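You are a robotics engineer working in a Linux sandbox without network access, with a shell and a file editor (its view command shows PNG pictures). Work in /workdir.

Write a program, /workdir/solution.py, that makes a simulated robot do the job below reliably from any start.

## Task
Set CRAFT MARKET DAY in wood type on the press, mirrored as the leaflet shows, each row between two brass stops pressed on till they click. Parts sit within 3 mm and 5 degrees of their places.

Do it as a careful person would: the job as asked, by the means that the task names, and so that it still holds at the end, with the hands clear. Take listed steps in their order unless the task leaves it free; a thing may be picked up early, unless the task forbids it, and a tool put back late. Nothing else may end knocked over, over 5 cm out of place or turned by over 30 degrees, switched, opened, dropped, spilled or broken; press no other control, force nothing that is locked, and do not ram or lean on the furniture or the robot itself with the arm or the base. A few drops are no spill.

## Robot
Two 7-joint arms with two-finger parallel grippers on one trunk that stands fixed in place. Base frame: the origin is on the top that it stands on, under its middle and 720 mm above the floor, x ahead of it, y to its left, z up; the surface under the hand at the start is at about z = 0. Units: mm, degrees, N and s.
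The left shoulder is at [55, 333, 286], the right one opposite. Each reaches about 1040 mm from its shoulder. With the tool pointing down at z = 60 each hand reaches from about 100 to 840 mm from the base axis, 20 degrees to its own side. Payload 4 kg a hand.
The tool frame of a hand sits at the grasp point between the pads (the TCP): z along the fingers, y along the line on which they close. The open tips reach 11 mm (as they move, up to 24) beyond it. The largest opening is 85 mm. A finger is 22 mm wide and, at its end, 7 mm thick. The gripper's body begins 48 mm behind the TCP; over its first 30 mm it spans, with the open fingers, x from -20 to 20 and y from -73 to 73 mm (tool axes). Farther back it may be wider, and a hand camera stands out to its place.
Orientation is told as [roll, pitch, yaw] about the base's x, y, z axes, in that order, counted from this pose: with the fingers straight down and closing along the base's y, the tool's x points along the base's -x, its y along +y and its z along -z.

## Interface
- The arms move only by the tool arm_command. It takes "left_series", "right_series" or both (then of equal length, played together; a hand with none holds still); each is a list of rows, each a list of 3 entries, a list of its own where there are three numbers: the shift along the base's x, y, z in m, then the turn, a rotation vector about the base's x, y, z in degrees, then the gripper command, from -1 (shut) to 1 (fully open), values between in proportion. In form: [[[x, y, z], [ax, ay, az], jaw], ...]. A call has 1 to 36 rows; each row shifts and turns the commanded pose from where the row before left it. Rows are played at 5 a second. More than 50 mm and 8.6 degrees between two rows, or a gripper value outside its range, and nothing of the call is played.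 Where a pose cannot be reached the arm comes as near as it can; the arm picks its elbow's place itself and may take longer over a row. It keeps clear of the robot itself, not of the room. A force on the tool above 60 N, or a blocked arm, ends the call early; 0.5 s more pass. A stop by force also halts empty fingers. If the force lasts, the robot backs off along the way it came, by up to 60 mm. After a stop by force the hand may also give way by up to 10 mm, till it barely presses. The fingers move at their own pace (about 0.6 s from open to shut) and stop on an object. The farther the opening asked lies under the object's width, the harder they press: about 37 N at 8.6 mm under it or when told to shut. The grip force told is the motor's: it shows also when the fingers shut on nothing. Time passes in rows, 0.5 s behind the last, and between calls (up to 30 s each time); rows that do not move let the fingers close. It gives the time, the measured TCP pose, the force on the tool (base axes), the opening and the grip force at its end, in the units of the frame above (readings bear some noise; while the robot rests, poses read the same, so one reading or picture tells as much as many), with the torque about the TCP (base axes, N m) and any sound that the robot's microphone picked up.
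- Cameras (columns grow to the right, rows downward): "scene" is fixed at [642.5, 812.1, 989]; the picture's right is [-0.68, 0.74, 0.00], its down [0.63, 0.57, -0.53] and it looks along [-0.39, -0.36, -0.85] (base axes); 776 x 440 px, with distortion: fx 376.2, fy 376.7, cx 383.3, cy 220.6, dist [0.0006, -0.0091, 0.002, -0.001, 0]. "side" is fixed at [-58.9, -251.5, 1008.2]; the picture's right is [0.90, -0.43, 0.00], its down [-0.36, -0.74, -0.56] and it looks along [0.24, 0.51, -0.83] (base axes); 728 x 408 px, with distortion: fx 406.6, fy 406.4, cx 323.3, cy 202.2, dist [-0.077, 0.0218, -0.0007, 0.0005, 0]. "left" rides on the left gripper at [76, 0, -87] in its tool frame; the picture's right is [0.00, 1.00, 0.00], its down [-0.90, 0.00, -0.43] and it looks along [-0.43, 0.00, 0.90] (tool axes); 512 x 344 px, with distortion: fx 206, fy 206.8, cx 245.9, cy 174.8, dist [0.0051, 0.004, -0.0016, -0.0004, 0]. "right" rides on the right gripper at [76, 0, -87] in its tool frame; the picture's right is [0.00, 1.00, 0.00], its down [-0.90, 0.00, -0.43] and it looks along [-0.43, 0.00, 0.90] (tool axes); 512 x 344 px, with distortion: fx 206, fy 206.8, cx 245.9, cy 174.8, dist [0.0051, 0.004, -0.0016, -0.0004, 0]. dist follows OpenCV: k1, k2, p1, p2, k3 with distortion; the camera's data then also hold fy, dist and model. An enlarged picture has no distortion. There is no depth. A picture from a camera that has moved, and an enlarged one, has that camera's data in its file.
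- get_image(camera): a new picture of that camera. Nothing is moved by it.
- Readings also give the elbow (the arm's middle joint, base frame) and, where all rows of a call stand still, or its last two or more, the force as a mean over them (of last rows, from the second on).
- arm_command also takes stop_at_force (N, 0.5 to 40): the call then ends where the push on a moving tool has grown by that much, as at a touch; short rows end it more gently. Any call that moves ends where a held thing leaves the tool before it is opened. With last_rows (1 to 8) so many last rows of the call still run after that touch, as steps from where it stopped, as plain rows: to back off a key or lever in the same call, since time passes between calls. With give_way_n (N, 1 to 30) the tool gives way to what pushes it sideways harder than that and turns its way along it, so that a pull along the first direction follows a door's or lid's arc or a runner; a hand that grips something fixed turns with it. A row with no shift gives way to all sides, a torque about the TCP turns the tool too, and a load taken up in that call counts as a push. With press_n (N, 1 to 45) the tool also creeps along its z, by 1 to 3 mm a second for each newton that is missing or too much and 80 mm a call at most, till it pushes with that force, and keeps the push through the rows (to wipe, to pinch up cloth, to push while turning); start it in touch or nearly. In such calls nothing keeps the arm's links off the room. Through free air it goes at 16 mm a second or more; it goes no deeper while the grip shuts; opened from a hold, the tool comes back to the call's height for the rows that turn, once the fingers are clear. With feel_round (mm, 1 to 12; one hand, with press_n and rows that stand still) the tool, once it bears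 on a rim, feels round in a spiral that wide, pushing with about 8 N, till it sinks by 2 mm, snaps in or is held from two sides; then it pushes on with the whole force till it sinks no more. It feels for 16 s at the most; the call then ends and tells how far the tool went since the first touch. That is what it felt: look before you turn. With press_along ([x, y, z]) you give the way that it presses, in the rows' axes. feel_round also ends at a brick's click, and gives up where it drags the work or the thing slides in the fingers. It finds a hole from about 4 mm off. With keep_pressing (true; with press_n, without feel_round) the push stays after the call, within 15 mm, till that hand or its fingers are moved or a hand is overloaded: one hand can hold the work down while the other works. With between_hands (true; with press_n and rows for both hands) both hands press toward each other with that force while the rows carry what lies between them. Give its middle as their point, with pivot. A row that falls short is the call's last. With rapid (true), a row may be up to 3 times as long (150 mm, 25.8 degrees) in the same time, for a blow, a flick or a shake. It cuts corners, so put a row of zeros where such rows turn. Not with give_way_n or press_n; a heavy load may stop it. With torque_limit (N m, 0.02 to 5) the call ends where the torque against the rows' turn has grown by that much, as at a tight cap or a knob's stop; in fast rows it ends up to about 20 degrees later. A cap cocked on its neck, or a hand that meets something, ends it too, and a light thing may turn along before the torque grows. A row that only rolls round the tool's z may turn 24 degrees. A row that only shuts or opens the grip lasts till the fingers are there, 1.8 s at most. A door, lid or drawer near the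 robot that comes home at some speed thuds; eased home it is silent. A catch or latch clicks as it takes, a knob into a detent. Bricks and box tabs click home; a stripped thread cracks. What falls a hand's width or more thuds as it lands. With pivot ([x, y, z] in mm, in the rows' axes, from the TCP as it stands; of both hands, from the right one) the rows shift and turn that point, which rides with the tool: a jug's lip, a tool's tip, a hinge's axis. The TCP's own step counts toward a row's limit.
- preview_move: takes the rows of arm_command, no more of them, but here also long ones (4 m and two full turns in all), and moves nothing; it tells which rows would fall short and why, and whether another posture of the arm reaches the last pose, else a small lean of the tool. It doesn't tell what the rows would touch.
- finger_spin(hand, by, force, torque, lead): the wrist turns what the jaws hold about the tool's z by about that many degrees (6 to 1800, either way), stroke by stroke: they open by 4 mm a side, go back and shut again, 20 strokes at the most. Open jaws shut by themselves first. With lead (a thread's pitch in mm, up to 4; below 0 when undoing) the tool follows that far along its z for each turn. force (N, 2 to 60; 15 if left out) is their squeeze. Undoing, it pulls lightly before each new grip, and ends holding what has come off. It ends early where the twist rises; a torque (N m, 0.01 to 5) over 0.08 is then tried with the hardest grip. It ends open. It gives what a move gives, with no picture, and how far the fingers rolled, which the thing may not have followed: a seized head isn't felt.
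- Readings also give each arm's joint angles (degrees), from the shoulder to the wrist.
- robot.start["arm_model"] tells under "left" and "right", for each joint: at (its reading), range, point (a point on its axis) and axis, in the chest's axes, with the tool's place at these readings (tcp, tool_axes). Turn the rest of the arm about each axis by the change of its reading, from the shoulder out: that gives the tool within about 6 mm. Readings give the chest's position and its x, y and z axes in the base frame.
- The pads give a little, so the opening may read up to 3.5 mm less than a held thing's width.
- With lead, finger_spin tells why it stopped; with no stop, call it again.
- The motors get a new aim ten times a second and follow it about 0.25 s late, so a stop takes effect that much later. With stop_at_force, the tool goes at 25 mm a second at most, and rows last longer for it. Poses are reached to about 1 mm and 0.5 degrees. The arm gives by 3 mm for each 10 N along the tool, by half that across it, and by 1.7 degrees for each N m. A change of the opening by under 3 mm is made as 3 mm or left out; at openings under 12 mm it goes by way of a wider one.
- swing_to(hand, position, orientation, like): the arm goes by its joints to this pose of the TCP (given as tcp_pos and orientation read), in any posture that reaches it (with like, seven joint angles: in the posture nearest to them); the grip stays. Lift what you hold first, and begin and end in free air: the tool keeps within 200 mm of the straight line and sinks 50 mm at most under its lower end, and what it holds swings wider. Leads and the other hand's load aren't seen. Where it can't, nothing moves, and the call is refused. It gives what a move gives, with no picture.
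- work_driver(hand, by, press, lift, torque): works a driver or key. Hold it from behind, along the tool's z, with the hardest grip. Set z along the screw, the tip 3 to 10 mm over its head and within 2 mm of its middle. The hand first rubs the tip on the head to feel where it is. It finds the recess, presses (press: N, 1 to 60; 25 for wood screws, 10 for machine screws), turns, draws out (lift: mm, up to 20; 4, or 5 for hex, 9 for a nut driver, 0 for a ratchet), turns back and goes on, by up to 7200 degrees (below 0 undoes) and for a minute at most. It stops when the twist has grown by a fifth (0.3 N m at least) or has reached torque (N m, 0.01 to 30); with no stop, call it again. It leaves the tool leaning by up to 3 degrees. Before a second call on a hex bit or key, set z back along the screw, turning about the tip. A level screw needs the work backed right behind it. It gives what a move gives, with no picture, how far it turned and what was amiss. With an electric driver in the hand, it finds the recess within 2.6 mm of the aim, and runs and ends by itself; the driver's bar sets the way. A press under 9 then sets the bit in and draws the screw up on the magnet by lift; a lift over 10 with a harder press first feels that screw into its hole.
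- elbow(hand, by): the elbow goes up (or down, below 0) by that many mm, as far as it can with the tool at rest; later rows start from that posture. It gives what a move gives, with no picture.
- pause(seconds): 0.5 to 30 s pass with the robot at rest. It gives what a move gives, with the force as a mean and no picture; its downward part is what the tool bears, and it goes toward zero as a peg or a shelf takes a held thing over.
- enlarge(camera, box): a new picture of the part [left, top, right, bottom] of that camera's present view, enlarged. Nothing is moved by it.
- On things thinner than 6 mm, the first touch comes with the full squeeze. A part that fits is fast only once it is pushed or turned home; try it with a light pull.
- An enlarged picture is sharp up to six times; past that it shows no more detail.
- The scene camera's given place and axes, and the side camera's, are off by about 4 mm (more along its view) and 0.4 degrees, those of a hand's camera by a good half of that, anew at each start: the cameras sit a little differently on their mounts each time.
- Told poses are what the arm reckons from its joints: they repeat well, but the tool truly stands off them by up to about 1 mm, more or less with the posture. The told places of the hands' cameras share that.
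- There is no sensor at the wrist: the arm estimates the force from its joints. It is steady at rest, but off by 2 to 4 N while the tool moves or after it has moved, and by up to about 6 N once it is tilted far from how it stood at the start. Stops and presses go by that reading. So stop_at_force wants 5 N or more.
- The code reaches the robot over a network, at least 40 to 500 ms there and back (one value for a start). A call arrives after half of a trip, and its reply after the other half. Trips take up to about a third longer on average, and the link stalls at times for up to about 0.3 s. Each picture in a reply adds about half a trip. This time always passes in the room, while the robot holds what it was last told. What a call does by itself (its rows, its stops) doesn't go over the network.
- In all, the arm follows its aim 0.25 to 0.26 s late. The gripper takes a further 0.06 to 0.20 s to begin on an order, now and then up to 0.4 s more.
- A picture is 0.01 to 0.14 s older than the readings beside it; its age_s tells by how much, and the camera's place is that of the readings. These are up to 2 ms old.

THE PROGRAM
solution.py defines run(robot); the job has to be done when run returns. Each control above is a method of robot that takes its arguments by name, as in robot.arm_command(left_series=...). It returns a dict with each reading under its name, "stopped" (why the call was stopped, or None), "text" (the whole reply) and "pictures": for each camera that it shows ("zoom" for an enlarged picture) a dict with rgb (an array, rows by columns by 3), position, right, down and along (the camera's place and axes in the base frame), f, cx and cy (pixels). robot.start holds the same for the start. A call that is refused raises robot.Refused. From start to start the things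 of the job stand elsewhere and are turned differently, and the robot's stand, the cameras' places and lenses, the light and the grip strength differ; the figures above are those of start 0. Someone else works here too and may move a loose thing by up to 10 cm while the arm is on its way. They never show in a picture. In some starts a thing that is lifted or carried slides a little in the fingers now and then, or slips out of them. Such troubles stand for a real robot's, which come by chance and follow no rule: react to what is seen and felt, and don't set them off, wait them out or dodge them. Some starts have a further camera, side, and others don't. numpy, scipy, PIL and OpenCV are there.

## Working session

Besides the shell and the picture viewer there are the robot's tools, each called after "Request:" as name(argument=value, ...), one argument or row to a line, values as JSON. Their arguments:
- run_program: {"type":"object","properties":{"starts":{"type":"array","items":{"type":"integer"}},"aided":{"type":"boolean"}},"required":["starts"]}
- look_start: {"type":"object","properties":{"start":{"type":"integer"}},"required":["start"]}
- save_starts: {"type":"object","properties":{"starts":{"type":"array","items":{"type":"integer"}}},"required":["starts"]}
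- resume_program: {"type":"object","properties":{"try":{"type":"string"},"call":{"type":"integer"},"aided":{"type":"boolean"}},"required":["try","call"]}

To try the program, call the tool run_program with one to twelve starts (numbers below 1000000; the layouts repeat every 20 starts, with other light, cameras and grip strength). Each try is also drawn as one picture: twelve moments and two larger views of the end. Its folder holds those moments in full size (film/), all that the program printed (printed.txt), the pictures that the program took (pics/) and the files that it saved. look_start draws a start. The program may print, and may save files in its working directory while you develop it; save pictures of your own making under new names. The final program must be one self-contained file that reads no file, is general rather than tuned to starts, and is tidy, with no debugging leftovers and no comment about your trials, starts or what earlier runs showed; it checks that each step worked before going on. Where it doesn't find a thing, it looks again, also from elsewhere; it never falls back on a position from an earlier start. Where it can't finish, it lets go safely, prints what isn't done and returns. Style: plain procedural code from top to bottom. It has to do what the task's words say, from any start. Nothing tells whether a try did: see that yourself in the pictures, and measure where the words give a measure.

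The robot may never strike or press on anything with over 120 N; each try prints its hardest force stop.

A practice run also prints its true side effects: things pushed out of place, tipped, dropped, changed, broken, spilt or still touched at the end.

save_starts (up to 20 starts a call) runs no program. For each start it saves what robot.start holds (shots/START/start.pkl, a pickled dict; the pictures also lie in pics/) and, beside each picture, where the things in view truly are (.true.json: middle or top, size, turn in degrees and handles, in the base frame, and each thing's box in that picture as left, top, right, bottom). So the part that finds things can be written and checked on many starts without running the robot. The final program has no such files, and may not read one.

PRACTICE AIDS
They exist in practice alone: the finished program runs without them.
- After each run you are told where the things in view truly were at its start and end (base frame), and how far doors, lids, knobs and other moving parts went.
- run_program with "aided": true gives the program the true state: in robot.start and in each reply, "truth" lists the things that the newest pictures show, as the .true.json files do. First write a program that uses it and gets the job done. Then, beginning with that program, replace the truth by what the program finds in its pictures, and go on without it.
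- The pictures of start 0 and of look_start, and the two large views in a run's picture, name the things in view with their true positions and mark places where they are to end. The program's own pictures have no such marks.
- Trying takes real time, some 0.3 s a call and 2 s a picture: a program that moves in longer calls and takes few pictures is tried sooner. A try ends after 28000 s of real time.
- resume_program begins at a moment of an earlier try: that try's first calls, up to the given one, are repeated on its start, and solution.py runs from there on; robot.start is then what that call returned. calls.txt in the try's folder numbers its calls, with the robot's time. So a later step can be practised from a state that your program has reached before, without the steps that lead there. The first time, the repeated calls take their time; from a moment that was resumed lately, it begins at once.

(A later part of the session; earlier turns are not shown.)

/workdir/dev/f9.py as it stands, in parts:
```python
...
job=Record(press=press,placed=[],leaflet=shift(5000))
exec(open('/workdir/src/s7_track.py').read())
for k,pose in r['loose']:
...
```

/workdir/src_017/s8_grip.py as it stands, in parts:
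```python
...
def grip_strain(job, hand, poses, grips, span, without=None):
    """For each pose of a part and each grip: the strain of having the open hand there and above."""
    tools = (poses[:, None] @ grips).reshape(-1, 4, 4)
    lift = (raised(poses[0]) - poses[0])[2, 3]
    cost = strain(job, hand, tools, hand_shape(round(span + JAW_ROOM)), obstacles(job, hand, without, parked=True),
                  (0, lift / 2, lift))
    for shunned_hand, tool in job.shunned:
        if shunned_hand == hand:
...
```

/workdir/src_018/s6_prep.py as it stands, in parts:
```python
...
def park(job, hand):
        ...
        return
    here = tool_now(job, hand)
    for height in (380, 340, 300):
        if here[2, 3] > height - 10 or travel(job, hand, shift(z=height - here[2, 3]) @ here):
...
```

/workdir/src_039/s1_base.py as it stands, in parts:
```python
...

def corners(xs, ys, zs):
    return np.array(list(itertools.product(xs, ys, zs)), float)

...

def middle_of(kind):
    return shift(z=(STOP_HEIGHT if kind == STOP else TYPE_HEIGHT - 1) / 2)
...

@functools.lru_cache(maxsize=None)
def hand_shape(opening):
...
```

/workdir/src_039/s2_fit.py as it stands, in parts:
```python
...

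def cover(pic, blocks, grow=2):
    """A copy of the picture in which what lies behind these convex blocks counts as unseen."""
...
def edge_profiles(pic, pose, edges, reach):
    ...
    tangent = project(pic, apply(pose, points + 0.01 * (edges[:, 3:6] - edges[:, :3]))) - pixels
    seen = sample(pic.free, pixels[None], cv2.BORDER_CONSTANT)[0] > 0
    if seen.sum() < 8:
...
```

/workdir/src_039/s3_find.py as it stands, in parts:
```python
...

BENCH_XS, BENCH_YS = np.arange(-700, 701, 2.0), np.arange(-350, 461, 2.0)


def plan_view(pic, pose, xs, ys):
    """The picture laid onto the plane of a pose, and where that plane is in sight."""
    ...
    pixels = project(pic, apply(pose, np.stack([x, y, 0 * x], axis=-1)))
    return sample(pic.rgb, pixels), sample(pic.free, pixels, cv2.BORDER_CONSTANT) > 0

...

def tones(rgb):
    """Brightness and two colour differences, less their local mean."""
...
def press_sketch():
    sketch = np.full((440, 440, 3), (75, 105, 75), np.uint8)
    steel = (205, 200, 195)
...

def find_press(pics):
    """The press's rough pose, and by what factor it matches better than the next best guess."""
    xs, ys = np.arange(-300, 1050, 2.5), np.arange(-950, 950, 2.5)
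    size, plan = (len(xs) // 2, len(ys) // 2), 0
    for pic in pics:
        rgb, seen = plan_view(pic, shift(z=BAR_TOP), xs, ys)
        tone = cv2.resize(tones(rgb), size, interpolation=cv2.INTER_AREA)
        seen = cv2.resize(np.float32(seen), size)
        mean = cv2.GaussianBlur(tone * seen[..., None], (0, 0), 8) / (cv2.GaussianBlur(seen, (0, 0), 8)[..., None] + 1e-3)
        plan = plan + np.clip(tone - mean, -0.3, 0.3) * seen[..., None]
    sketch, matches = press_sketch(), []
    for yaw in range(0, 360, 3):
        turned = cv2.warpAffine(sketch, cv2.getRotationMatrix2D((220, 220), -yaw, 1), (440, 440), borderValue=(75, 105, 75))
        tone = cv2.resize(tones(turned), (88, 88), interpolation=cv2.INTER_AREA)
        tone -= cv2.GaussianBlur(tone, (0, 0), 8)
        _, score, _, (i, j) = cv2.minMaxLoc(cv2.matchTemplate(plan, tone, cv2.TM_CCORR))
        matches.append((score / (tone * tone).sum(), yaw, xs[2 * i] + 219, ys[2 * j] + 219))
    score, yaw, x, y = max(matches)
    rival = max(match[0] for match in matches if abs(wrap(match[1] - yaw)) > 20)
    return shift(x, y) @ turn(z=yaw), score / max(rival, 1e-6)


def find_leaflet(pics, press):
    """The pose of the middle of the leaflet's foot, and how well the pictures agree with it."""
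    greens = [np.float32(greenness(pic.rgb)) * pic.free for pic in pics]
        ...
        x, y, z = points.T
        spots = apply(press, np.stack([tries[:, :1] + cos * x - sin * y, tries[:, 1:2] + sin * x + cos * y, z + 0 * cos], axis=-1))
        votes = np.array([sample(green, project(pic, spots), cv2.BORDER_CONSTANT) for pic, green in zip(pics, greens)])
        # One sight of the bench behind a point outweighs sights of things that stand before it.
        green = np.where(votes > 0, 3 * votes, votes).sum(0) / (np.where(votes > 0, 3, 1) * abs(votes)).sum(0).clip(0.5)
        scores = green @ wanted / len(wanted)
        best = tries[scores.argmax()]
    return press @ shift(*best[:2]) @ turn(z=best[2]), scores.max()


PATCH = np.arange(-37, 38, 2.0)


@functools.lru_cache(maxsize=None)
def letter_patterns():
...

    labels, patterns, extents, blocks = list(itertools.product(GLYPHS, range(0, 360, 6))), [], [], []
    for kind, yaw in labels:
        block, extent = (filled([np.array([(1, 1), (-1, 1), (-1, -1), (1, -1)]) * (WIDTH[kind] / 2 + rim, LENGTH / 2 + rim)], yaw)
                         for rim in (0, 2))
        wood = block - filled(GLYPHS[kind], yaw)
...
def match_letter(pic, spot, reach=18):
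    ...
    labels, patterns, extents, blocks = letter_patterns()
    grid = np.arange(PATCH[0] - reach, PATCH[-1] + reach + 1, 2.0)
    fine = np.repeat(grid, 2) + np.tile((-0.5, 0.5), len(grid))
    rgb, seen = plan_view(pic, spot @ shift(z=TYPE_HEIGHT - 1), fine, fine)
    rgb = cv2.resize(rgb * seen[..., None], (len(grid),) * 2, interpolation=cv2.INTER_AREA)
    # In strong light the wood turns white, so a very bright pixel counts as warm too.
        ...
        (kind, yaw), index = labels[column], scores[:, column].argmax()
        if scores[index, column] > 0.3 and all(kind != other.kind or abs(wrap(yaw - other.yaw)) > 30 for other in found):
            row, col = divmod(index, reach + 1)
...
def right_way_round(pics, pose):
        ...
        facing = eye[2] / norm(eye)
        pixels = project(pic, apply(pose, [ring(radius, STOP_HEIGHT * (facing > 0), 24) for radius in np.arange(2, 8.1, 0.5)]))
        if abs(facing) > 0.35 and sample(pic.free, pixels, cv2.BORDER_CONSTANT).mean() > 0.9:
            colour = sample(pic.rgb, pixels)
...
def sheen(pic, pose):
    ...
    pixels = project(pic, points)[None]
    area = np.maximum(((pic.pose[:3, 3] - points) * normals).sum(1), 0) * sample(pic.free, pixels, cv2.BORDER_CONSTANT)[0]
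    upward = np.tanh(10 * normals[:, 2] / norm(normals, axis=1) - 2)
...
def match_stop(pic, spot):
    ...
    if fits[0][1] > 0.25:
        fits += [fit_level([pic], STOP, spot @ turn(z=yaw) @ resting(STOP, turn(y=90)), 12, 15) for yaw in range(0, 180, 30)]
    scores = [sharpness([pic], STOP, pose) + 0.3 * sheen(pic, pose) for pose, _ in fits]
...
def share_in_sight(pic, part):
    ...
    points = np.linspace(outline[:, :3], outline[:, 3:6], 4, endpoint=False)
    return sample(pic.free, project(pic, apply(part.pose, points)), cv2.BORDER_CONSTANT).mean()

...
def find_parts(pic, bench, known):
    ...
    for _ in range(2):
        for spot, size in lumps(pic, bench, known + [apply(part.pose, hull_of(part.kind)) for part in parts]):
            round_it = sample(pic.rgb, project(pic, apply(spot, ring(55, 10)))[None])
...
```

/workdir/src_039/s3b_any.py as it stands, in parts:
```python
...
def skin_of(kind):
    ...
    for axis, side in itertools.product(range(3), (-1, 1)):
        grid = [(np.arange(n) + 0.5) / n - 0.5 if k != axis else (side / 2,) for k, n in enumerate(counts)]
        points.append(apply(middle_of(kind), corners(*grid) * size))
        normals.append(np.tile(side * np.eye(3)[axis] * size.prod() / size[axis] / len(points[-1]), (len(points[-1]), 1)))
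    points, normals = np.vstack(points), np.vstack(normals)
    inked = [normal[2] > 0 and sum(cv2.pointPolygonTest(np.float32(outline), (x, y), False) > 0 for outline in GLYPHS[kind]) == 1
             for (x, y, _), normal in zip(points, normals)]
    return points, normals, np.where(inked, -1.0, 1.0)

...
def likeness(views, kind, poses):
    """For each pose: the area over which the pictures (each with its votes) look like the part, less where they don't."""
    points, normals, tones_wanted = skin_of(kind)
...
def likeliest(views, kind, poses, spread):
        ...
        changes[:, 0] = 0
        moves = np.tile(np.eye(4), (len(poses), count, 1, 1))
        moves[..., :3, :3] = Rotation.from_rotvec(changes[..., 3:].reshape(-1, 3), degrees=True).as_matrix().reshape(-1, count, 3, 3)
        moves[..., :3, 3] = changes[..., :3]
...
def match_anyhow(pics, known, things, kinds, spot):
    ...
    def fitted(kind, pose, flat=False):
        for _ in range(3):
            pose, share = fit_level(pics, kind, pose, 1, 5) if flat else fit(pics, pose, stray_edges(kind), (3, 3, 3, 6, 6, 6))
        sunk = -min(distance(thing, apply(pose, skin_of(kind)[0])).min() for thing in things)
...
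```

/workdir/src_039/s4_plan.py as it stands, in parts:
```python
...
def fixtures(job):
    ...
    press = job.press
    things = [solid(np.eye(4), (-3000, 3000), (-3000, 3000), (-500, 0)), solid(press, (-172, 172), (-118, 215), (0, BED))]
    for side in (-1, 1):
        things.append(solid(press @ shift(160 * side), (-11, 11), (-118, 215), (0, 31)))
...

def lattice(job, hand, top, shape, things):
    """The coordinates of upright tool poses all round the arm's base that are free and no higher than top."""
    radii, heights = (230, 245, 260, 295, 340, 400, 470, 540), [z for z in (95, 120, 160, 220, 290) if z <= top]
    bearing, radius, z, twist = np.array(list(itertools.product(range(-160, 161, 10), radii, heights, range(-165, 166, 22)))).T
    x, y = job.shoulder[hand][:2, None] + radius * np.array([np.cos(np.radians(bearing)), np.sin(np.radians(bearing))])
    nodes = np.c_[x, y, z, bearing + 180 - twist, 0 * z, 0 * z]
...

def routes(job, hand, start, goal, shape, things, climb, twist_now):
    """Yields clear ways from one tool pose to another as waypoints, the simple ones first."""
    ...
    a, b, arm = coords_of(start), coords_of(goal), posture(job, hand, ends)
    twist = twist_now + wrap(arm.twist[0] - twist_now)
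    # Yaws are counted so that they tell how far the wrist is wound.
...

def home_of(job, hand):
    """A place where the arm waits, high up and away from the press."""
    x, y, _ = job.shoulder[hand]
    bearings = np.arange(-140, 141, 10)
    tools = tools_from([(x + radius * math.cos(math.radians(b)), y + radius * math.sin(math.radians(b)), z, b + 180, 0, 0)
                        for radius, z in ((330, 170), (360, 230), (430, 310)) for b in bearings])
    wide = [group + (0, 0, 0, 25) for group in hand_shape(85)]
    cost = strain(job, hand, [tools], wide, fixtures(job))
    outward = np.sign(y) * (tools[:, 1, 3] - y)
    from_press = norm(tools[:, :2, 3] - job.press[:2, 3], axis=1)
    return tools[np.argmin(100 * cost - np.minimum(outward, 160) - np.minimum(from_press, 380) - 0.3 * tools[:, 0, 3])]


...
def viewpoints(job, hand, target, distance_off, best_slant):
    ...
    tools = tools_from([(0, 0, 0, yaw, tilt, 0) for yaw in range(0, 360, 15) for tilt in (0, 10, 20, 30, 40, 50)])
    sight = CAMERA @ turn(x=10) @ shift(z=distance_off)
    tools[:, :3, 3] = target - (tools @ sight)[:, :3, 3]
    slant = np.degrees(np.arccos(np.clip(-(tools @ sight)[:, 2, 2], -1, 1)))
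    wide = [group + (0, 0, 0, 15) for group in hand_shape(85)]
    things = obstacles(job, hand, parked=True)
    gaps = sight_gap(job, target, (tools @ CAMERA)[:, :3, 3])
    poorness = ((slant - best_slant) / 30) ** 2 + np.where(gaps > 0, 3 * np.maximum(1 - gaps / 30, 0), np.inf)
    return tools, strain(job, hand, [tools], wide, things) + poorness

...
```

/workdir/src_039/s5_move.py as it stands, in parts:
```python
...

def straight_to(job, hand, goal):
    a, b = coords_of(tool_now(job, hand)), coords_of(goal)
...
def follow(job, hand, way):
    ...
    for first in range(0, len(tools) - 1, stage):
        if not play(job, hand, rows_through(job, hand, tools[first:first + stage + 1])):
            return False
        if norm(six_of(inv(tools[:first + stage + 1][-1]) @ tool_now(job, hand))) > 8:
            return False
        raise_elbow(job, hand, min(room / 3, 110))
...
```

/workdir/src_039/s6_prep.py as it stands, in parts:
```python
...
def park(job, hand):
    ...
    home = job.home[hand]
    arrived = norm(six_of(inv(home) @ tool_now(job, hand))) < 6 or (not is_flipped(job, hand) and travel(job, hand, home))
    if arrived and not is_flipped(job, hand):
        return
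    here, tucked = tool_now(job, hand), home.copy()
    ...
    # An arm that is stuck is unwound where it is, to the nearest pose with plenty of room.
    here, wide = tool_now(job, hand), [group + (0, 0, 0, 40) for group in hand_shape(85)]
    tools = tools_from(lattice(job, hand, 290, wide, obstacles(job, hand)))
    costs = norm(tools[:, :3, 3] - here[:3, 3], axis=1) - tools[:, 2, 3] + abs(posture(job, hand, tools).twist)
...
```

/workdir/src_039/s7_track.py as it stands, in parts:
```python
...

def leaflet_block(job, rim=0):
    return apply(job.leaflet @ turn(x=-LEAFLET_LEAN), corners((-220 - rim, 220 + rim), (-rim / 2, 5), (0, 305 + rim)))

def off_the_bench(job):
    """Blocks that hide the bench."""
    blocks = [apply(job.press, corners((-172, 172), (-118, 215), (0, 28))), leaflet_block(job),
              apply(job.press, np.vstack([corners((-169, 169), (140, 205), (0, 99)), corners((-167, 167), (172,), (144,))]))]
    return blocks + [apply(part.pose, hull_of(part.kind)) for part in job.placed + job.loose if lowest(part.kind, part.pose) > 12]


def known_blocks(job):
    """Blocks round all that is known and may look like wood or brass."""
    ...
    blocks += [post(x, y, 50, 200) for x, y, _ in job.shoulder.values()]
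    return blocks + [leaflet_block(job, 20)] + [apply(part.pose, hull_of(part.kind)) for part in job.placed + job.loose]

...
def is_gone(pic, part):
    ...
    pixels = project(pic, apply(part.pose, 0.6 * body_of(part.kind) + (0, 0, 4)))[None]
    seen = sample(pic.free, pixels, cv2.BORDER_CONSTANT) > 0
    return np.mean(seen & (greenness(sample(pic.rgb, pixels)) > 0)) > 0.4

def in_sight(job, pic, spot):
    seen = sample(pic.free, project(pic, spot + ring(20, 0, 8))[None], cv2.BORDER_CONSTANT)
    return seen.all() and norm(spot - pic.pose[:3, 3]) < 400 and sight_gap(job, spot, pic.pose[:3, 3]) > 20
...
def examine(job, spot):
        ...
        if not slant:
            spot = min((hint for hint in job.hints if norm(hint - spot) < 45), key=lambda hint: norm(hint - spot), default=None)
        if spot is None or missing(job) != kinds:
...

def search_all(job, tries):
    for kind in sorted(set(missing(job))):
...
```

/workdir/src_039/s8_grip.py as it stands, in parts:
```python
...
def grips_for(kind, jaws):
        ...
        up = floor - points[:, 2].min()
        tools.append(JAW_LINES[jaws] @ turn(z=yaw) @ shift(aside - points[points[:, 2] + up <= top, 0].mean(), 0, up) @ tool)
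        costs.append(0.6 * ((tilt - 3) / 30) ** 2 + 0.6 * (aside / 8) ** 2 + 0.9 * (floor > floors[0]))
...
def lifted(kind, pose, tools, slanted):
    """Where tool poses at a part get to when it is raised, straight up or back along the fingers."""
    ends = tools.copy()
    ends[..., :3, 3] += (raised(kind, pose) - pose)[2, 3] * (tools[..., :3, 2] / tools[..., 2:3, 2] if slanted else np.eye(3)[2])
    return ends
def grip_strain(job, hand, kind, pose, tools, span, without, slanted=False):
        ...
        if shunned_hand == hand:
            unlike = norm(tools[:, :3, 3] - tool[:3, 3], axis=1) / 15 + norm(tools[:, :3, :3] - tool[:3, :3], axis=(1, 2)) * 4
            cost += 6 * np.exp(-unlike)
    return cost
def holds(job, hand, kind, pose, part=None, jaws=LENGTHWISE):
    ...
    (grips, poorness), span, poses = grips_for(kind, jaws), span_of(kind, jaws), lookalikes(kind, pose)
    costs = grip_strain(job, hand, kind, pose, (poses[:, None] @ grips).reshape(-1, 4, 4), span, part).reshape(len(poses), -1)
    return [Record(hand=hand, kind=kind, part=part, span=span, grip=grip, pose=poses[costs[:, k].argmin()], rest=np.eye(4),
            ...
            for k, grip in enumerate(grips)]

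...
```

```bash
cd /workdir && cat dev/ed.py; for f in src/s*.py; do awk -v f=$(basename $f) 'length>120{print f":"NR": "length}' $f; done | awk -F: '{a[$1]=a[$1]" "$2} END{for(k in a) print k, a[k]}' | sort; cat > dev/unused.py <<'E'
import ast,sys,collections,glob
src=''.join(open(f).read() for f in sorted(glob.glob('src/s*.py')))
t=ast.parse(src)
loads=collections.Counter(n.id for n in ast.walk(t) if isinstance(n,ast.Name) and isinstance(n.ctx,ast.Load))
for n in t.body:
    if isinstance(n,(ast.FunctionDef,ast.ClassDef)) and not loads[n.name]: print('unused def',n.name)
    if isinstance(n,ast.Assign):
        for x in ast.walk(n):
            if isinstance(x,ast.Name) and isinstance(x.ctx,ast.Store) and not loads[x.id]: print('unused global',x.id)
    if isinstance(n,(ast.Import,ast.ImportFrom)):
        for a in n.names:
            if not loads[a.asname or a.name]: print('unused import',a.name)
    if isinstance(n,ast.FunctionDef):
        l={x.id for x in ast.walk(n) if isinstance(x,ast.Name) and isinstance(x.ctx,ast.Load)}
        s={x.id for x in ast.walk(n) if isinstance(x,ast.Name) and isinstance(x.ctx,ast.Store)}|{a.arg for a in ast.walk(n) if isinstance(a,ast.arg)}
        for v in s-l-{'_'}: print('unused local',n.name,v)
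        tops={m.name for m in t.body if isinstance(m,ast.FunctionDef)}
        for v in s&tops: print('shadows',n.name,v)
import builtins
names={n.name for n in ast.walk(t) if isinstance(n,(ast.FunctionDef,ast.ClassDef))}|{x.id for x in ast.walk(t) if isinstance(x,ast.Name) and isinstance(x.ctx,ast.Store)}|{a.arg for a in ast.walk(t) if isinstance(a,ast.arg)}|{(a.asname or a.name) for n in ast.walk(t) if isinstance(n,(ast.Import,ast.ImportFrom)) for a in n.names}|{h.name for h in ast.walk(t) if isinstance(h,ast.ExceptHandler)}
for v in loads:
    if v not in names and not hasattr(builtins,v): print('UNDEFINED',v)
attrs=collections.Counter(n.attr for n in ast.walk(t) if isinstance(n,ast.Attribute) and isinstance(n.ctx,ast.Load))
for n in ast.walk(t):
    if isinstance(n,ast.Call) and getattr(n.func,'id','')=='Record':
        for k in n.keywords:
            if k.arg and not attrs[k.arg]: print('unused field',k.arg,n.lineno)
E
python3 dev/unused.py; sed -n 1,30p dev/lib.py | cut -c1-200; cat dev/m5.py | cut -c1-220
```

```text
def sub(f,a,b,n=1):
    s=open('/workdir/src/'+f).read();assert s.count(a)>=1,(f,a);open('/workdir/src/'+f,'w').write(s.replace(a,b) if n==0 else s.replace(a,b,n))
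def func(f,name,new):
    import re
    s=open('/workdir/src/'+f).read();m=re.search(r'^def '+name+r'\(.*?(?=^(?:def |@|# ---|[A-Z_]+ = )|\Z)',s,re.S|re.M);assert m,(f,name)
    open('/workdir/src/'+f,'w').write(s[:m.start()]+(new.strip('\n')+'\n\n\n' if new else '')+s[m.end():])
s3_find.py  43 47 71 94 120 145 159 169
s3b_any.py  18 20 38 61 100
s4_plan.py  58 196 261
s6_prep.py  40
s7_track.py  16 17 122
s8_grip.py  28 46 62 70 71 139
s9_hand.py  46 143 204 280
sa_main.py  5 11
shadows edge_profiles reach
shadows all_profiles reach
shadows fit reach
shadows fit search
shadows fit_level reach
shadows match_letter reach
shadows routes twist_now
shadows viewpoints sight
unused global _
shadows find_held search
unused def run
import sys,pickle,glob,time,json
sys.path.insert(0,'/workdir/dev')
from show import sheet
for f in sorted(glob.glob('/workdir/src/s*.py')): exec(compile(open(f).read(),f,'exec'))
np.set_printoptions(precision=2,suppress=True,linewidth=170)
L=lambda r:pickle.load(open(glob.glob(f'/workdir/runs/{r}*/pics.pkl')[0],'rb'))
CAM0=np.eye(4);CAM0[:3,:3]=np.array([[0,1,0],[-0.9033,0,-0.429],[-0.429,0,0.9033]]).T;CAM0[:3,3]=76,0,-87
def draw(pic,items,k=1,mask=True):
    im=np.clip(pic.rgb,0,255).astype(np.uint8)
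    if mask: im[pic.free==0]=im[pic.free==0]//2+np.uint8([60,0,60])
    im=cv2.resize(im,None,fx=k,fy=k,interpolation=cv2.INTER_CUBIC)
    for pose,e,col in items:
        uv=(project(pic,apply(pose,e[:,:6].reshape(-1,2,3)))+.5)*k-.5
        for a,b in uv:
            if abs(a).max()<9000 and abs(b).max()<9000: cv2.line(im,tuple(np.int32(a*8)),tuple(np.int32(b*8)),col,1,cv2.LINE_AA,3)
    return im
def R(run,start): return pickle.load(open(glob.glob(f'/workdir/runs/{run}_start{start}/pics.pkl')[0],'rb'))
def pic_of(r,mask=True):
    p=picture_from(r['shot'],r['mount'],r['balance']);p.tool=p.told@inv(CAMERA)
    return cover(p,[apply(p.tool,b) for b in gripper_blocks(r['opening'])]) if mask else p
def scatter(x,y,c,title,size=380):
    im=np.full((size,size,3),255,np.uint8);x,y=np.array(x),np.array(y);lo=np.array([x.min(),y.min()]);hi=np.array([x.max(),y.max()])
    f=lambda p:(int(30+(p[0]-lo[0])/(hi[0]-lo[0])*(size-40)),int(size-25-(p[1]-lo[1])/(hi[1]-lo[1])*(size-50)))
    for k in (0,1):
        step=10**np.floor(np.log10((hi[k]-lo[k])/2.5));step*=2 if (hi[k]-lo[k])/step>11 else 1
        for v in np.arange(np.ceil(lo[k]/step)*step,hi[k],step):
            a,b=(f((v,lo[1])),f((v,hi[1]))) if k==0 else (f((lo[0],v)),f((hi[0],v)))
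            cv2.line(im,a,b,(220,220,220));cv2.putText(im,f'{round(v,3):g}',(a[0]-10,a[1]+15) if k==0 else (0,a[1]+4),0,.35,(0,0,0))
    for p,cc in zip(zip(x,y),c): cv2.circle(im,f(p),2,[(0,0,255),(255,0,0),(0,160,0)][int(cc)],-1)
    cv2.putText(im,title,(35,14),0,.45,(0,0,0));return im
exec(open('/workdir/dev/lib.py').read())
import warnings;warnings.simplefilter('ignore')
for run,s in (('024',78),('022',56),('022',58),('024',62)):
    job=Record(**pickle.load(open(f'runs/{run}_start{s}/job.pkl','rb')));job.views=[pic_of(r) for r in R(run,s)[:11]];job.hints=[]
    pp=lambda p:coords_of(inv(job.press)@p).round()
    old=dict(job.home);job.home={h:home_of(job,h) for h in HANDS}
    print(s,coords_of(job.press).round()[:4],[(pp(old[h])[:4].tolist(),pp(job.home[h])[:4].tolist()) for h in HANDS])
    print('  views',[[round(float(viewpoints(job,h,apply(job.press,(x,y,20)),d,sl)[1].min()),1) for h in HANDS] for (x,y),d,sl in [(p,320,0) for p in SURVEY]+[(p,280,50) for p in UNDER_ROLLER]+[((0,0),250,0)]])
    job.steps=steps_of(job);costs=[]
    for st in job.steps:
        p=choose_plan(job,st.kind,st.goal)
        if p is None: costs.append(None);continue
        costs.append((round(float(p.cost),1),p.hand[0]+('' if p.final else 'R')));forget(job,p.part);job.placed.append(Record(**vars(st),pose=st.goal))
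    print('  ',' '.join(f'{c[0]}{c[1]}' if c else 'NONE' for c in costs))
```

```bash
cd /workdir && cat > dev/e40.py <<'E'
exec(open('dev/ed.py').read())
import re,glob
# ---- names
for f in glob.glob('src/s*.py')+['dev/t_drop.py','dev/t_resume.py','dev/t_r1.py','dev/t_r2.py']:
    s=open(f).read()
    s=re.sub(r'\breach\((job)',r'go_to(\1',s);s=re.sub(r'\bsearch\((job)',r'look_for(\1',s);s=s.replace('search_all(','look_for_all(')
    open(f,'w').write(s)
sub('s4_plan.py','things, climb, twist_now):','things, climb, wound):')
sub('s4_plan.py','twist = twist_now + wrap(arm.twist[0] - twist_now)','twist = wound + wrap(arm.twist[0] - wound)')
sub('s4_plan.py','''    sight = CAMERA @ turn(x=10) @ shift(z=distance_off)
    tools[:, :3, 3] = target - (tools @ sight)[:, :3, 3]
    slant = np.degrees(np.arccos(np.clip(-(tools @ sight)[:, 2, 2], -1, 1)))''','''    aim = CAMERA @ turn(x=10) @ shift(z=distance_off)
    tools[:, :3, 3] = target - (tools @ aim)[:, :3, 3]
    slant = np.degrees(np.arccos(np.clip(-(tools @ aim)[:, 2, 2], -1, 1)))''')
# ---- s3_find
func('s3_find.py','find_press','''
def find_press(pics):
    """The press's rough pose: where a sketch of it best matches the pictures, laid onto the bench."""
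    xs, ys = np.arange(-300, 1050, 2.5), np.arange(-950, 950, 2.5)
    size, plan = (len(xs) // 2, len(ys) // 2), 0
    for pic in pics:
        rgb, seen = plan_view(pic, shift(z=BAR_TOP), xs, ys)
        tone = cv2.resize(tones(rgb), size, interpolation=cv2.INTER_AREA)
        seen = cv2.resize(np.float32(seen), size)[..., None]
        mean = cv2.GaussianBlur(tone * seen, (0, 0), 8) / (cv2.GaussianBlur(seen, (0, 0), 8)[..., None] + 1e-3)
        plan = plan + np.clip(tone - mean, -0.3, 0.3) * seen
    sketch, matches = press_sketch(), []
    for yaw in range(0, 360, 3):
        turning = cv2.getRotationMatrix2D((220, 220), -yaw, 1)
        turned = cv2.warpAffine(sketch, turning, (440, 440), borderValue=BENCH_GREEN)
        tone = cv2.resize(tones(turned), (88, 88), interpolation=cv2.INTER_AREA)
        tone -= cv2.GaussianBlur(tone, (0, 0), 8)
        _, score, _, (i, j) = cv2.minMaxLoc(cv2.matchTemplate(plan, tone, cv2.TM_CCORR))
        matches.append((score / (tone * tone).sum(), yaw, xs[2 * i] + 219, ys[2 * j] + 219))
    _, yaw, x, y = max(matches)
    return shift(x, y) @ turn(z=yaw)
''')
sub('s3_find.py','np.full((440, 440, 3), (75, 105, 75), np.uint8)','np.full((440, 440, 3), BENCH_GREEN, np.uint8)')
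sub('s3_find.py','np.arange(-350, 461, 2.0)\n','np.arange(-350, 461, 2.0)\nBENCH_GREEN = (75, 105, 75)\nPATCH = np.arange(-37, 38, 2.0)\n')
sub('s3_find.py','PATCH = np.arange(-37, 38, 2.0)\n\n\n@functools','@functools')
sub('s3_find.py','''"""The pose of the middle of the leaflet's foot, and how well the pictures agree with it."""''','''"""The pose of the middle of the leaflet's foot."""''')
sub('s3_find.py','''        spots = apply(press, np.stack([tries[:, :1] + cos * x - sin * y, tries[:, 1:2] + sin * x + cos * y, z + 0 * cos], axis=-1))
        votes = np.array([sample(green, project(pic, spots), cv2.BORDER_CONSTANT) for pic, green in zip(pics, greens)])''',
'''        moved = [tries[:, :1] + cos * x - sin * y, tries[:, 1:2] + sin * x + cos * y, z + 0 * cos]
        spots = apply(press, np.stack(moved, axis=-1))
        votes = np.array([sample(green, project(pic, spots), cv2.BORDER_CONSTANT) for pic, green in zip(pics, greens)])''')
sub('s3_find.py','''        scores = green @ wanted / len(wanted)
        best = tries[scores.argmax()]
    return press @ shift(*best[:2]) @ turn(z=best[2]), scores.max()''','''        best = tries[np.argmax(green @ wanted)]
    return press @ shift(*best[:2]) @ turn(z=best[2])''')
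sub('s3_find.py','''        block, extent = (filled([np.array([(1, 1), (-1, 1), (-1, -1), (1, -1)]) * (WIDTH[kind] / 2 + rim, LENGTH / 2 + rim)], yaw)
                         for rim in (0, 2))''','''        block, extent = (filled([square * (WIDTH[kind] / 2 + rim, LENGTH / 2 + rim)], yaw) for rim in (0, 2))''')
sub('s3_find.py','''range(0, 360, 6))), [], [], []
''','''range(0, 360, 6))), [], [], []
    square = np.array([(1, 1), (-1, 1), (-1, -1), (1, -1)])
''')
sub('s3_find.py','''        if scores[index, column] > 0.3 and all(kind != other.kind or abs(wrap(yaw - other.yaw)) > 30 for other in found):''',
'''        is_new = all(kind != other.kind or abs(wrap(yaw - other.yaw)) > 30 for other in found)
        if is_new and scores[index, column] > 0.3:''')
sub('s3_find.py','''        pixels = project(pic, apply(pose, [ring(radius, STOP_HEIGHT * (facing > 0), 24) for radius in np.arange(2, 8.1, 0.5)]))''',
'''        rings = [ring(radius, STOP_HEIGHT * (facing > 0), 24) for radius in np.arange(2, 8.1, 0.5)]
        pixels = project(pic, apply(pose, rings))''')
sub('s3_find.py','''    area = np.maximum(((pic.pose[:3, 3] - points) * normals).sum(1), 0) * sample(pic.free, pixels, cv2.BORDER_CONSTANT)[0]''',
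'''    area = np.maximum(((pic.pose[:3, 3] - points) * normals).sum(1), 0) * visible(pic, pixels)[0]''')
sub('s3_find.py','''        fits += [fit_level([pic], STOP, spot @ turn(z=yaw) @ resting(STOP, turn(y=90)), 12, 15) for yaw in range(0, 180, 30)]''',
'''        lying = resting(STOP, turn(y=90))
        fits += [fit_level([pic], STOP, spot @ turn(z=yaw) @ lying, 12, 15) for yaw in range(0, 180, 30)]''')
sub('s2_fit.py','''def cover(pic, blocks''','''def visible(pic, pixels):
    """Which of these pixels lie within the picture with nothing known in their way."""
    return sample(pic.free, pixels, cv2.BORDER_CONSTANT) > 0


def cover(pic, blocks''')
sub('s2_fit.py','sample(pic.free, pixels[None], cv2.BORDER_CONSTANT)[0] > 0','visible(pic, pixels[None])[0]')
sub('s3_find.py','return sample(pic.rgb, pixels), sample(pic.free, pixels, cv2.BORDER_CONSTANT) > 0','return sample(pic.rgb, pixels), visible(pic, pixels)')
sub('s3_find.py','sample(pic.free, pixels, cv2.BORDER_CONSTANT).mean()','visible(pic, pixels).mean()')
sub('s3_find.py','sample(pic.free, project(pic, apply(part.pose, points)), cv2.BORDER_CONSTANT).mean()','visible(pic, project(pic, apply(part.pose, points))).mean()')
sub('s7_track.py','''    seen = sample(pic.free, pixels, cv2.BORDER_CONSTANT) > 0
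    return np.mean(seen & (greenness(sample(pic.rgb, pixels)) > 0)) > 0.4''','''    return shows_bench(pic, pixels).mean() > 0.4''')
sub('s7_track.py','seen = sample(pic.free, project(pic, spot + ring(20, 0, 8))[None], cv2.BORDER_CONSTANT)','seen = visible(pic, project(pic, spot + ring(20, 0, 8))[None])')
sub('s3_find.py','def tones(rgb):','''def shows_bench(pic, pixels):
    return visible(pic, pixels) & (greenness(sample(pic.rgb, pixels)) > 0)


def tones(rgb):''')
sub('s8_grip.py','''    bare = np.any([((greenness(sample(pic.rgb, project(pic, discs))) > 0)
                    & (sample(pic.free, project(pic, discs), cv2.BORDER_CONSTANT) > 0)).all(1) for pic in job.views], axis=0)''',
'''    bare = np.any([shows_bench(pic, project(pic, discs)).all(1) for pic in job.views], axis=0)''')
# ---- s3b
sub('s3b_any.py','''        normals.append(np.tile(side * np.eye(3)[axis] * size.prod() / size[axis] / len(points[-1]), (len(points[-1]), 1)))
    points, normals = np.vstack(points), np.vstack(normals)
    inked = [normal[2] > 0 and sum(cv2.pointPolygonTest(np.float32(outline), (x, y), False) > 0 for outline in GLYPHS[kind]) == 1
             for (x, y, _), normal in zip(points, normals)]
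    return points, normals, np.where(inked, -1.0, 1.0)''','''        area = size.prod() / size[axis] / len(points[-1])
        normals.append(np.tile(side * area * np.eye(3)[axis], (len(points[-1]), 1)))
    points, normals = np.vstack(points), np.vstack(normals)
    within = [[cv2.pointPolygonTest(np.float32(outline), (x, y), False) > 0 for outline in GLYPHS[kind]]
              for x, y, _ in points]
    inked = (normals[:, 2] > 0) & (np.sum(within, axis=1) == 1)
    return points, normals, np.where(inked, -1.0, 1.0)''')
sub('s3b_any.py','''"""For each pose: the area over which the pictures (each with its votes) look like the part, less where they don't."""''',
'''"""For each pose: the area over which the views (picture and votes) look like the part, less where they don't."""''')
sub('s3b_any.py','''        moves = np.tile(np.eye(4), (len(poses), count, 1, 1))
        moves[..., :3, :3] = Rotation.from_rotvec(changes[..., 3:].reshape(-1, 3), degrees=True).as_matrix().reshape(-1, count, 3, 3)''',
'''        turns = Rotation.from_rotvec(changes[..., 3:].reshape(-1, 3), degrees=True)
        moves = np.tile(np.eye(4), (len(poses), count, 1, 1))
        moves[..., :3, :3] = turns.as_matrix().reshape(-1, count, 3, 3)''')
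sub('s3b_any.py','''            pose, share = fit_level(pics, kind, pose, 1, 5) if flat else fit(pics, pose, stray_edges(kind), (3, 3, 3, 6, 6, 6))''',
'''            pose, share = (fit_level(pics, kind, pose, 1, 5) if flat
                           else fit(pics, pose, stray_edges(kind), (3, 3, 3, 6, 6, 6)))''')
# ---- s4
sub('s4_plan.py','''    things = [solid(np.eye(4), (-3000, 3000), (-3000, 3000), (-500, 0)), solid(press, (-172, 172), (-118, 215), (0, BED))]''',
'''    things = [solid(np.eye(4), (-3000, 3000), (-3000, 3000), (-500, 0)),
              solid(press, (-172, 172), (-118, 215), (0, BED))]''')
sub('s4_plan.py','''    bearing, radius, z, twist = np.array(list(itertools.product(range(-160, 161, 10), radii, heights, range(-165, 166, 22)))).T
    x, y = job.shoulder[hand][:2, None] + radius * np.array([np.cos(np.radians(bearing)), np.sin(np.radians(bearing))])''',
'''    bearing, radius, z, twist = grid(range(-160, 161, 10), radii, heights, range(-165, 166, 22)).T
    x, y = round_shoulder(job, hand, radius, bearing)''')
sub('s4_plan.py','def lattice(job','''def round_shoulder(job, hand, radii, bearings):
    """The x and the y of places at these distances and bearings from an arm's base."""
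    angles = np.radians(bearings)
    return job.shoulder[hand][:2, None] + radii * np.array([np.cos(angles), np.sin(angles)])


def lattice(job''')
func('s4_plan.py','home_of','''
def home_of(job, hand):
    """A place where the arm waits, high up and away from the press."""
    radius, z, bearing = np.array([(radius, z, bearing) for radius, z in ((330, 170), (360, 230), (430, 310))
                                   for bearing in range(-140, 141, 10)]).T
    x, y = round_shoulder(job, hand, radius, bearing)
    tools = tools_from(np.c_[x, y, z, bearing + 180, 0 * z, 0 * z])
    cost = strain(job, hand, [tools], padded_hand(25), fixtures(job))
    outward = np.sign(job.shoulder[hand][1]) * (y - job.shoulder[hand][1])
    from_press = norm(tools[:, :2, 3] - job.press[:2, 3], axis=1)
    return tools[np.argmin(100 * cost - np.minimum(outward, 160) - np.minimum(from_press, 380) - 0.3 * x)]
''')
sub('s4_plan.py','''    wide = [group + (0, 0, 0, 15) for group in hand_shape(85)]
''','')
sub('s4_plan.py','strain(job, hand, [tools], wide, things) + poorness','strain(job, hand, [tools], padded_hand(15), things) + poorness')
sub('s6_prep.py','''    here, wide = tool_now(job, hand), [group + (0, 0, 0, 40) for group in hand_shape(85)]
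    tools = tools_from(lattice(job, hand, 290, wide, obstacles(job, hand)))''','''    here = tool_now(job, hand)
    tools = tools_from(lattice(job, hand, 290, padded_hand(40), obstacles(job, hand)))''')
s=open('src/s1_base.py').read().rstrip('\n')+'''


def padded_hand(padding):
    return [group + (0, 0, 0, padding) for group in hand_shape(85)]


'''
open('src/s1_base.py','w').write(s)
sub('s1_base.py','''def corners(xs, ys, zs):
    return np.array(list(itertools.product(xs, ys, zs)), float)''','''def grid(*axes):
    """All combinations of these values as rows; for two values on each of three axes, the corners of a box."""
    return np.array(list(itertools.product(*axes)), float)''')
sub('s3_find.py','''    grid = np.arange(PATCH[0] - reach, PATCH[-1] + reach + 1, 2.0)
    fine = np.repeat(grid, 2) + np.tile((-0.5, 0.5), len(grid))''','''    cells = np.arange(PATCH[0] - reach, PATCH[-1] + reach + 1, 2.0)
    fine = np.repeat(cells, 2) + np.tile((-0.5, 0.5), len(cells))''')
sub('s3_find.py','(len(grid),) * 2','(len(cells),) * 2')
sub('s3b_any.py','''        grid = [(np.arange(n)''','''        axes = [(np.arange(n)''')
sub('s3b_any.py','corners(*grid)','corners(*axes)')
for f in glob.glob('src/s*.py')+glob.glob('dev/t_*.py'):
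    s=open(f).read();s=re.sub(r'\bcorners\(','grid(',s);open(f,'w').write(s)
# ---- s6
sub('s6_prep.py','''    arrived = norm(six_of(inv(home) @ tool_now(job, hand))) < 6 or (not is_flipped(job, hand) and travel(job, hand, home))
    if arrived and not is_flipped(job, hand):
        return''','''    if not is_flipped(job, hand):
        arrived = offset(job, hand, home) < 6 or travel(job, hand, home)
        if arrived and not is_flipped(job, hand):
            return''')
sub('s5_move.py','def straight_to(','''def offset(job, hand, tool):
    """How far the hand is from a tool pose, with a degree counted as a millimetre."""
    return norm(six_of(inv(tool) @ tool_now(job, hand)))


def straight_to(''')
sub('s5_move.py','''        if not play(job, hand, rows_through(job, hand, tools[first:first + stage + 1])):
            return False
        if norm(six_of(inv(tools[:first + stage + 1][-1]) @ tool_now(job, hand))) > 8:
            return False''','''        stretch = tools[first:first + stage + 1]
        if not play(job, hand, rows_through(job, hand, stretch)) or offset(job, hand, stretch[-1]) > 8:
            return False''')
sub('s9_hand.py','norm(six_of(inv(goal) @ tool_now(job, hand))) > 0.5','offset(job, hand, goal) > 0.5')
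sub('s9_hand.py','norm(six_of(inv(tool) @ tool_now(job, hand))) < 2.5','offset(job, hand, tool) < 2.5')
# ---- s7
func('s7_track.py','off_the_bench','''
def off_the_bench(job):
    """Blocks that hide the bench."""
    bed = grid((-172, 172), (-118, 215), (0, 28))
    roller = np.vstack([grid((-169, 169), (140, 205), (0, 99)), grid((-167, 167), (172,), (144,))])
    parts = [part for part in job.placed + job.loose if lowest(part.kind, part.pose) > 12]
    return [apply(job.press, bed), apply(job.press, roller), leaflet_block(job)] + blocks_of(parts)
''')
sub('s7_track.py','def leaflet_block(','''def blocks_of(parts):
    return [apply(part.pose, hull_of(part.kind)) for part in parts]


def leaflet_block(''')
sub('s7_track.py','[leaflet_block(job, 20)] + [apply(part.pose, hull_of(part.kind)) for part in job.placed + job.loose]','[leaflet_block(job, 20)] + blocks_of(job.placed + job.loose)')
s=open('src/s7_track.py').read();d='''def blocks_of(parts):
    return [apply(part.pose, hull_of(part.kind)) for part in parts]


''';open('src/s7_track.py','w').write(s.replace(d,''))
sub('s1_base.py','def middle_of(',d+'def middle_of(')
sub('s3_find.py','known + [apply(part.pose, hull_of(part.kind)) for part in parts]','known + blocks_of(parts)')
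sub('s7_track.py','''            spot = min((hint for hint in job.hints if norm(hint - spot) < 45), key=lambda hint: norm(hint - spot), default=None)''',
'''            near = [hint for hint in job.hints if norm(hint - spot) < 45]
            spot = near[np.argmin(norm(np.array(near) - spot, axis=1))] if near else None''')
# ---- s8
sub('s8_grip.py','''        tools.append(JAW_LINES[jaws] @ turn(z=yaw) @ shift(aside - points[points[:, 2] + up <= top, 0].mean(), 0, up) @ tool)''',
'''        touching = points[points[:, 2] + up <= top]
        tools.append(JAW_LINES[jaws] @ turn(z=yaw) @ shift(aside - touching[:, 0].mean(), 0, up) @ tool)''')
sub('s8_grip.py','''    ends = tools.copy()
    ends[..., :3, 3] += (raised(kind, pose) - pose)[2, 3] * (tools[..., :3, 2] / tools[..., 2:3, 2] if slanted else np.eye(3)[2])''',
'''    ends, upward = tools.copy(), tools[..., :3, 2] / tools[..., 2:3, 2] if slanted else np.eye(3)[2]
    ends[..., :3, 3] += (raised(kind, pose) - pose)[2, 3] * upward''')
sub('s8_grip.py','''            unlike = norm(tools[:, :3, 3] - tool[:3, 3], axis=1) / 15 + norm(tools[:, :3, :3] - tool[:3, :3], axis=(1, 2)) * 4
            cost += 6 * np.exp(-unlike)''','''            unlike = (tools - tool)[:, :3]
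            cost += 6 * np.exp(-norm(unlike[..., 3], axis=1) / 15 - 4 * norm(unlike[..., :3], axis=(1, 2)))''')
sub('s8_grip.py','''    costs = grip_strain(job, hand, kind, pose, (poses[:, None] @ grips).reshape(-1, 4, 4), span, part).reshape(len(poses), -1)
    return [Record(hand=hand, kind=kind, part=part, span=span, grip=grip, pose=poses[costs[:, k].argmin()], rest=np.eye(4),
                   slanted=False, strain=costs[:, k].min(), cost=costs[:, k].min() + poorness[k] + jaws / 2)
            for k, grip in enumerate(grips)]''','''    tools = (poses[:, None] @ grips).reshape(-1, 4, 4)
    strains = grip_strain(job, hand, kind, pose, tools, span, part).reshape(len(poses), -1).T
    return [Record(hand=hand, kind=kind, part=part, span=span, grip=grip, rest=np.eye(4), slanted=False,
                   pose=poses[costs.argmin()], strain=costs.min(), cost=costs.min() + poor + jaws / 2)
            for grip, poor, costs in zip(grips, poorness, strains)]''')
sub('s8_grip.py','''    things += [solid(shift(x, y), (0, 0), (0, 0), (0, 30), 20) for x, y, _ in job.hints]''','''    things += [solid(shift(x, y), (0, 0), (0, 0), (0, 30), 20) for x, y, _ in job.hints]''')
# ---- s9
sub('s9_hand.py','''    things = obstacles(job, hand, plan.part)
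    for climb in (0, 60, 250):
        for way in routes(job, hand, tool_now(job, hand), over_end, loaded_shape(plan), things, climb, twist_now(job, hand)):''',
'''    shape, things = loaded_shape(plan), obstacles(job, hand, plan.part)
    for climb in CLIMBS:
        for way in routes(job, hand, tool_now(job, hand), over_end, shape, things, climb, twist_now(job, hand)):''')
sub('s9_hand.py','for climb in (0, 60, 250):','for climb in CLIMBS:')
sub('s9_hand.py','def settle(','CLIMBS = (0, 60, 250)\n\n\ndef settle(')
sub('s9_hand.py','''        move(job, hand, shift(z=-lowest(plan.kind, tool_now(job, hand) @ inv(plan.grip))) @ tool_now(job, hand), 3, stop_at_force=6)''',
'''        tool = tool_now(job, hand)
        move(job, hand, shift(z=-lowest(plan.kind, tool @ inv(plan.grip))) @ tool, 3, stop_at_force=6)''')
sub('s9_hand.py','''    lag = max((-(inv(part.goal) @ part.pose)[0, 3] for part in job.placed if apart(part.goal, plan.end) < 50), default=0)''',
'''    neighbours = [part for part in job.placed if apart(part.goal, plan.end) < 50]
    lag = max((-(inv(part.goal) @ part.pose)[0, 3] for part in neighbours), default=0)''')
sub('s9_hand.py','''    stages = [shift(z=height) @ tools for height in (-2, 10, 25)]
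    costs = {hand: strain(job, hand, stages, hand_shape(0), obstacles(job, hand, part, parked=True)) + poorness
             + abs(wrap(headings(tools) - headings(tool_now(job, hand)))) / 90 + 3 * (hand != first_hand) for hand in HANDS}''',
'''    stages, costs = [shift(z=height) @ tools for height in (-2, 10, 25)], {}
    for hand in HANDS:
        costs[hand] = strain(job, hand, stages, hand_shape(0), obstacles(job, hand, part, parked=True)) + poorness
        costs[hand] += abs(wrap(headings(tools) - headings(tool_now(job, hand)))) / 90 + 3 * (hand != first_hand)''')
# ---- sa
func('sa_main.py','steps_of','''
def steps_of(job):
    """The leaflet's steps: name, kind and goal of each part."""
    stops, letters = [], []
    for (word, _), (x, y) in zip(ROWS * 2, PINS):
        name = f"the {'right' if x > 0 else 'left'} stop of {word}"
        stops.append(Record(name=name, kind=STOP, goal=job.press @ shift(x, y, STOP_SEAT)))
    for (word, _), (x, y) in zip(ROWS, PINS):
        x -= WIDTH[STOP] / 2 + PLAY
        for kind in word:
            goal = job.press @ shift(x - WIDTH[kind] / 2, y, BED)
            letters.append(Record(name=f"the {kind} of {word}", kind=kind, goal=goal))
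            x -= WIDTH[kind] + PLAY
    return stops[:3] + letters + stops[3:]
''')
E
python3 dev/e40.py && awk 'length>120{print FILENAME":"FNR": "$0}' src/s*.py; grep -n "find_press\|find_leaflet" src/*.py dev/t_*.py dev/hooks.py | cut -c1-160; python3 dev/unused.py
```

```text
src/s3_find.py:41:def find_press(pics):
src/s3_find.py:63:def find_leaflet(pics, press):
src/s9_hand.py:169:def find_press_again(job, pic, part, press, spread):
src/s9_hand.py:194:    press, press_share = find_press_again(job, wide, Record(kind=kind, pose=pose), job.press, 1.5)
src/s9_hand.py:197:    press, _ = find_press_again(job, close, Record(kind=kind, pose=pose), press, 0.4)
src/s9_hand.py:306:    press, press_share = find_press_again(job, pic, part, job.press, 1.5)
src/sa_main.py:92:    job.press, _ = find_press(job.views)
src/sa_main.py:93:    job.leaflet, _ = find_leaflet(job.views, job.press)
src/sa_main.py:98:    job.leaflet, _ = find_leaflet(job.views, job.press)
dev/t_swing.py:5:    job.press, _ = find_press(job.views)
dev/t_swing.py:6:    job.leaflet, _ = find_leaflet(job.views, job.press)
unused global _
unused def run
```

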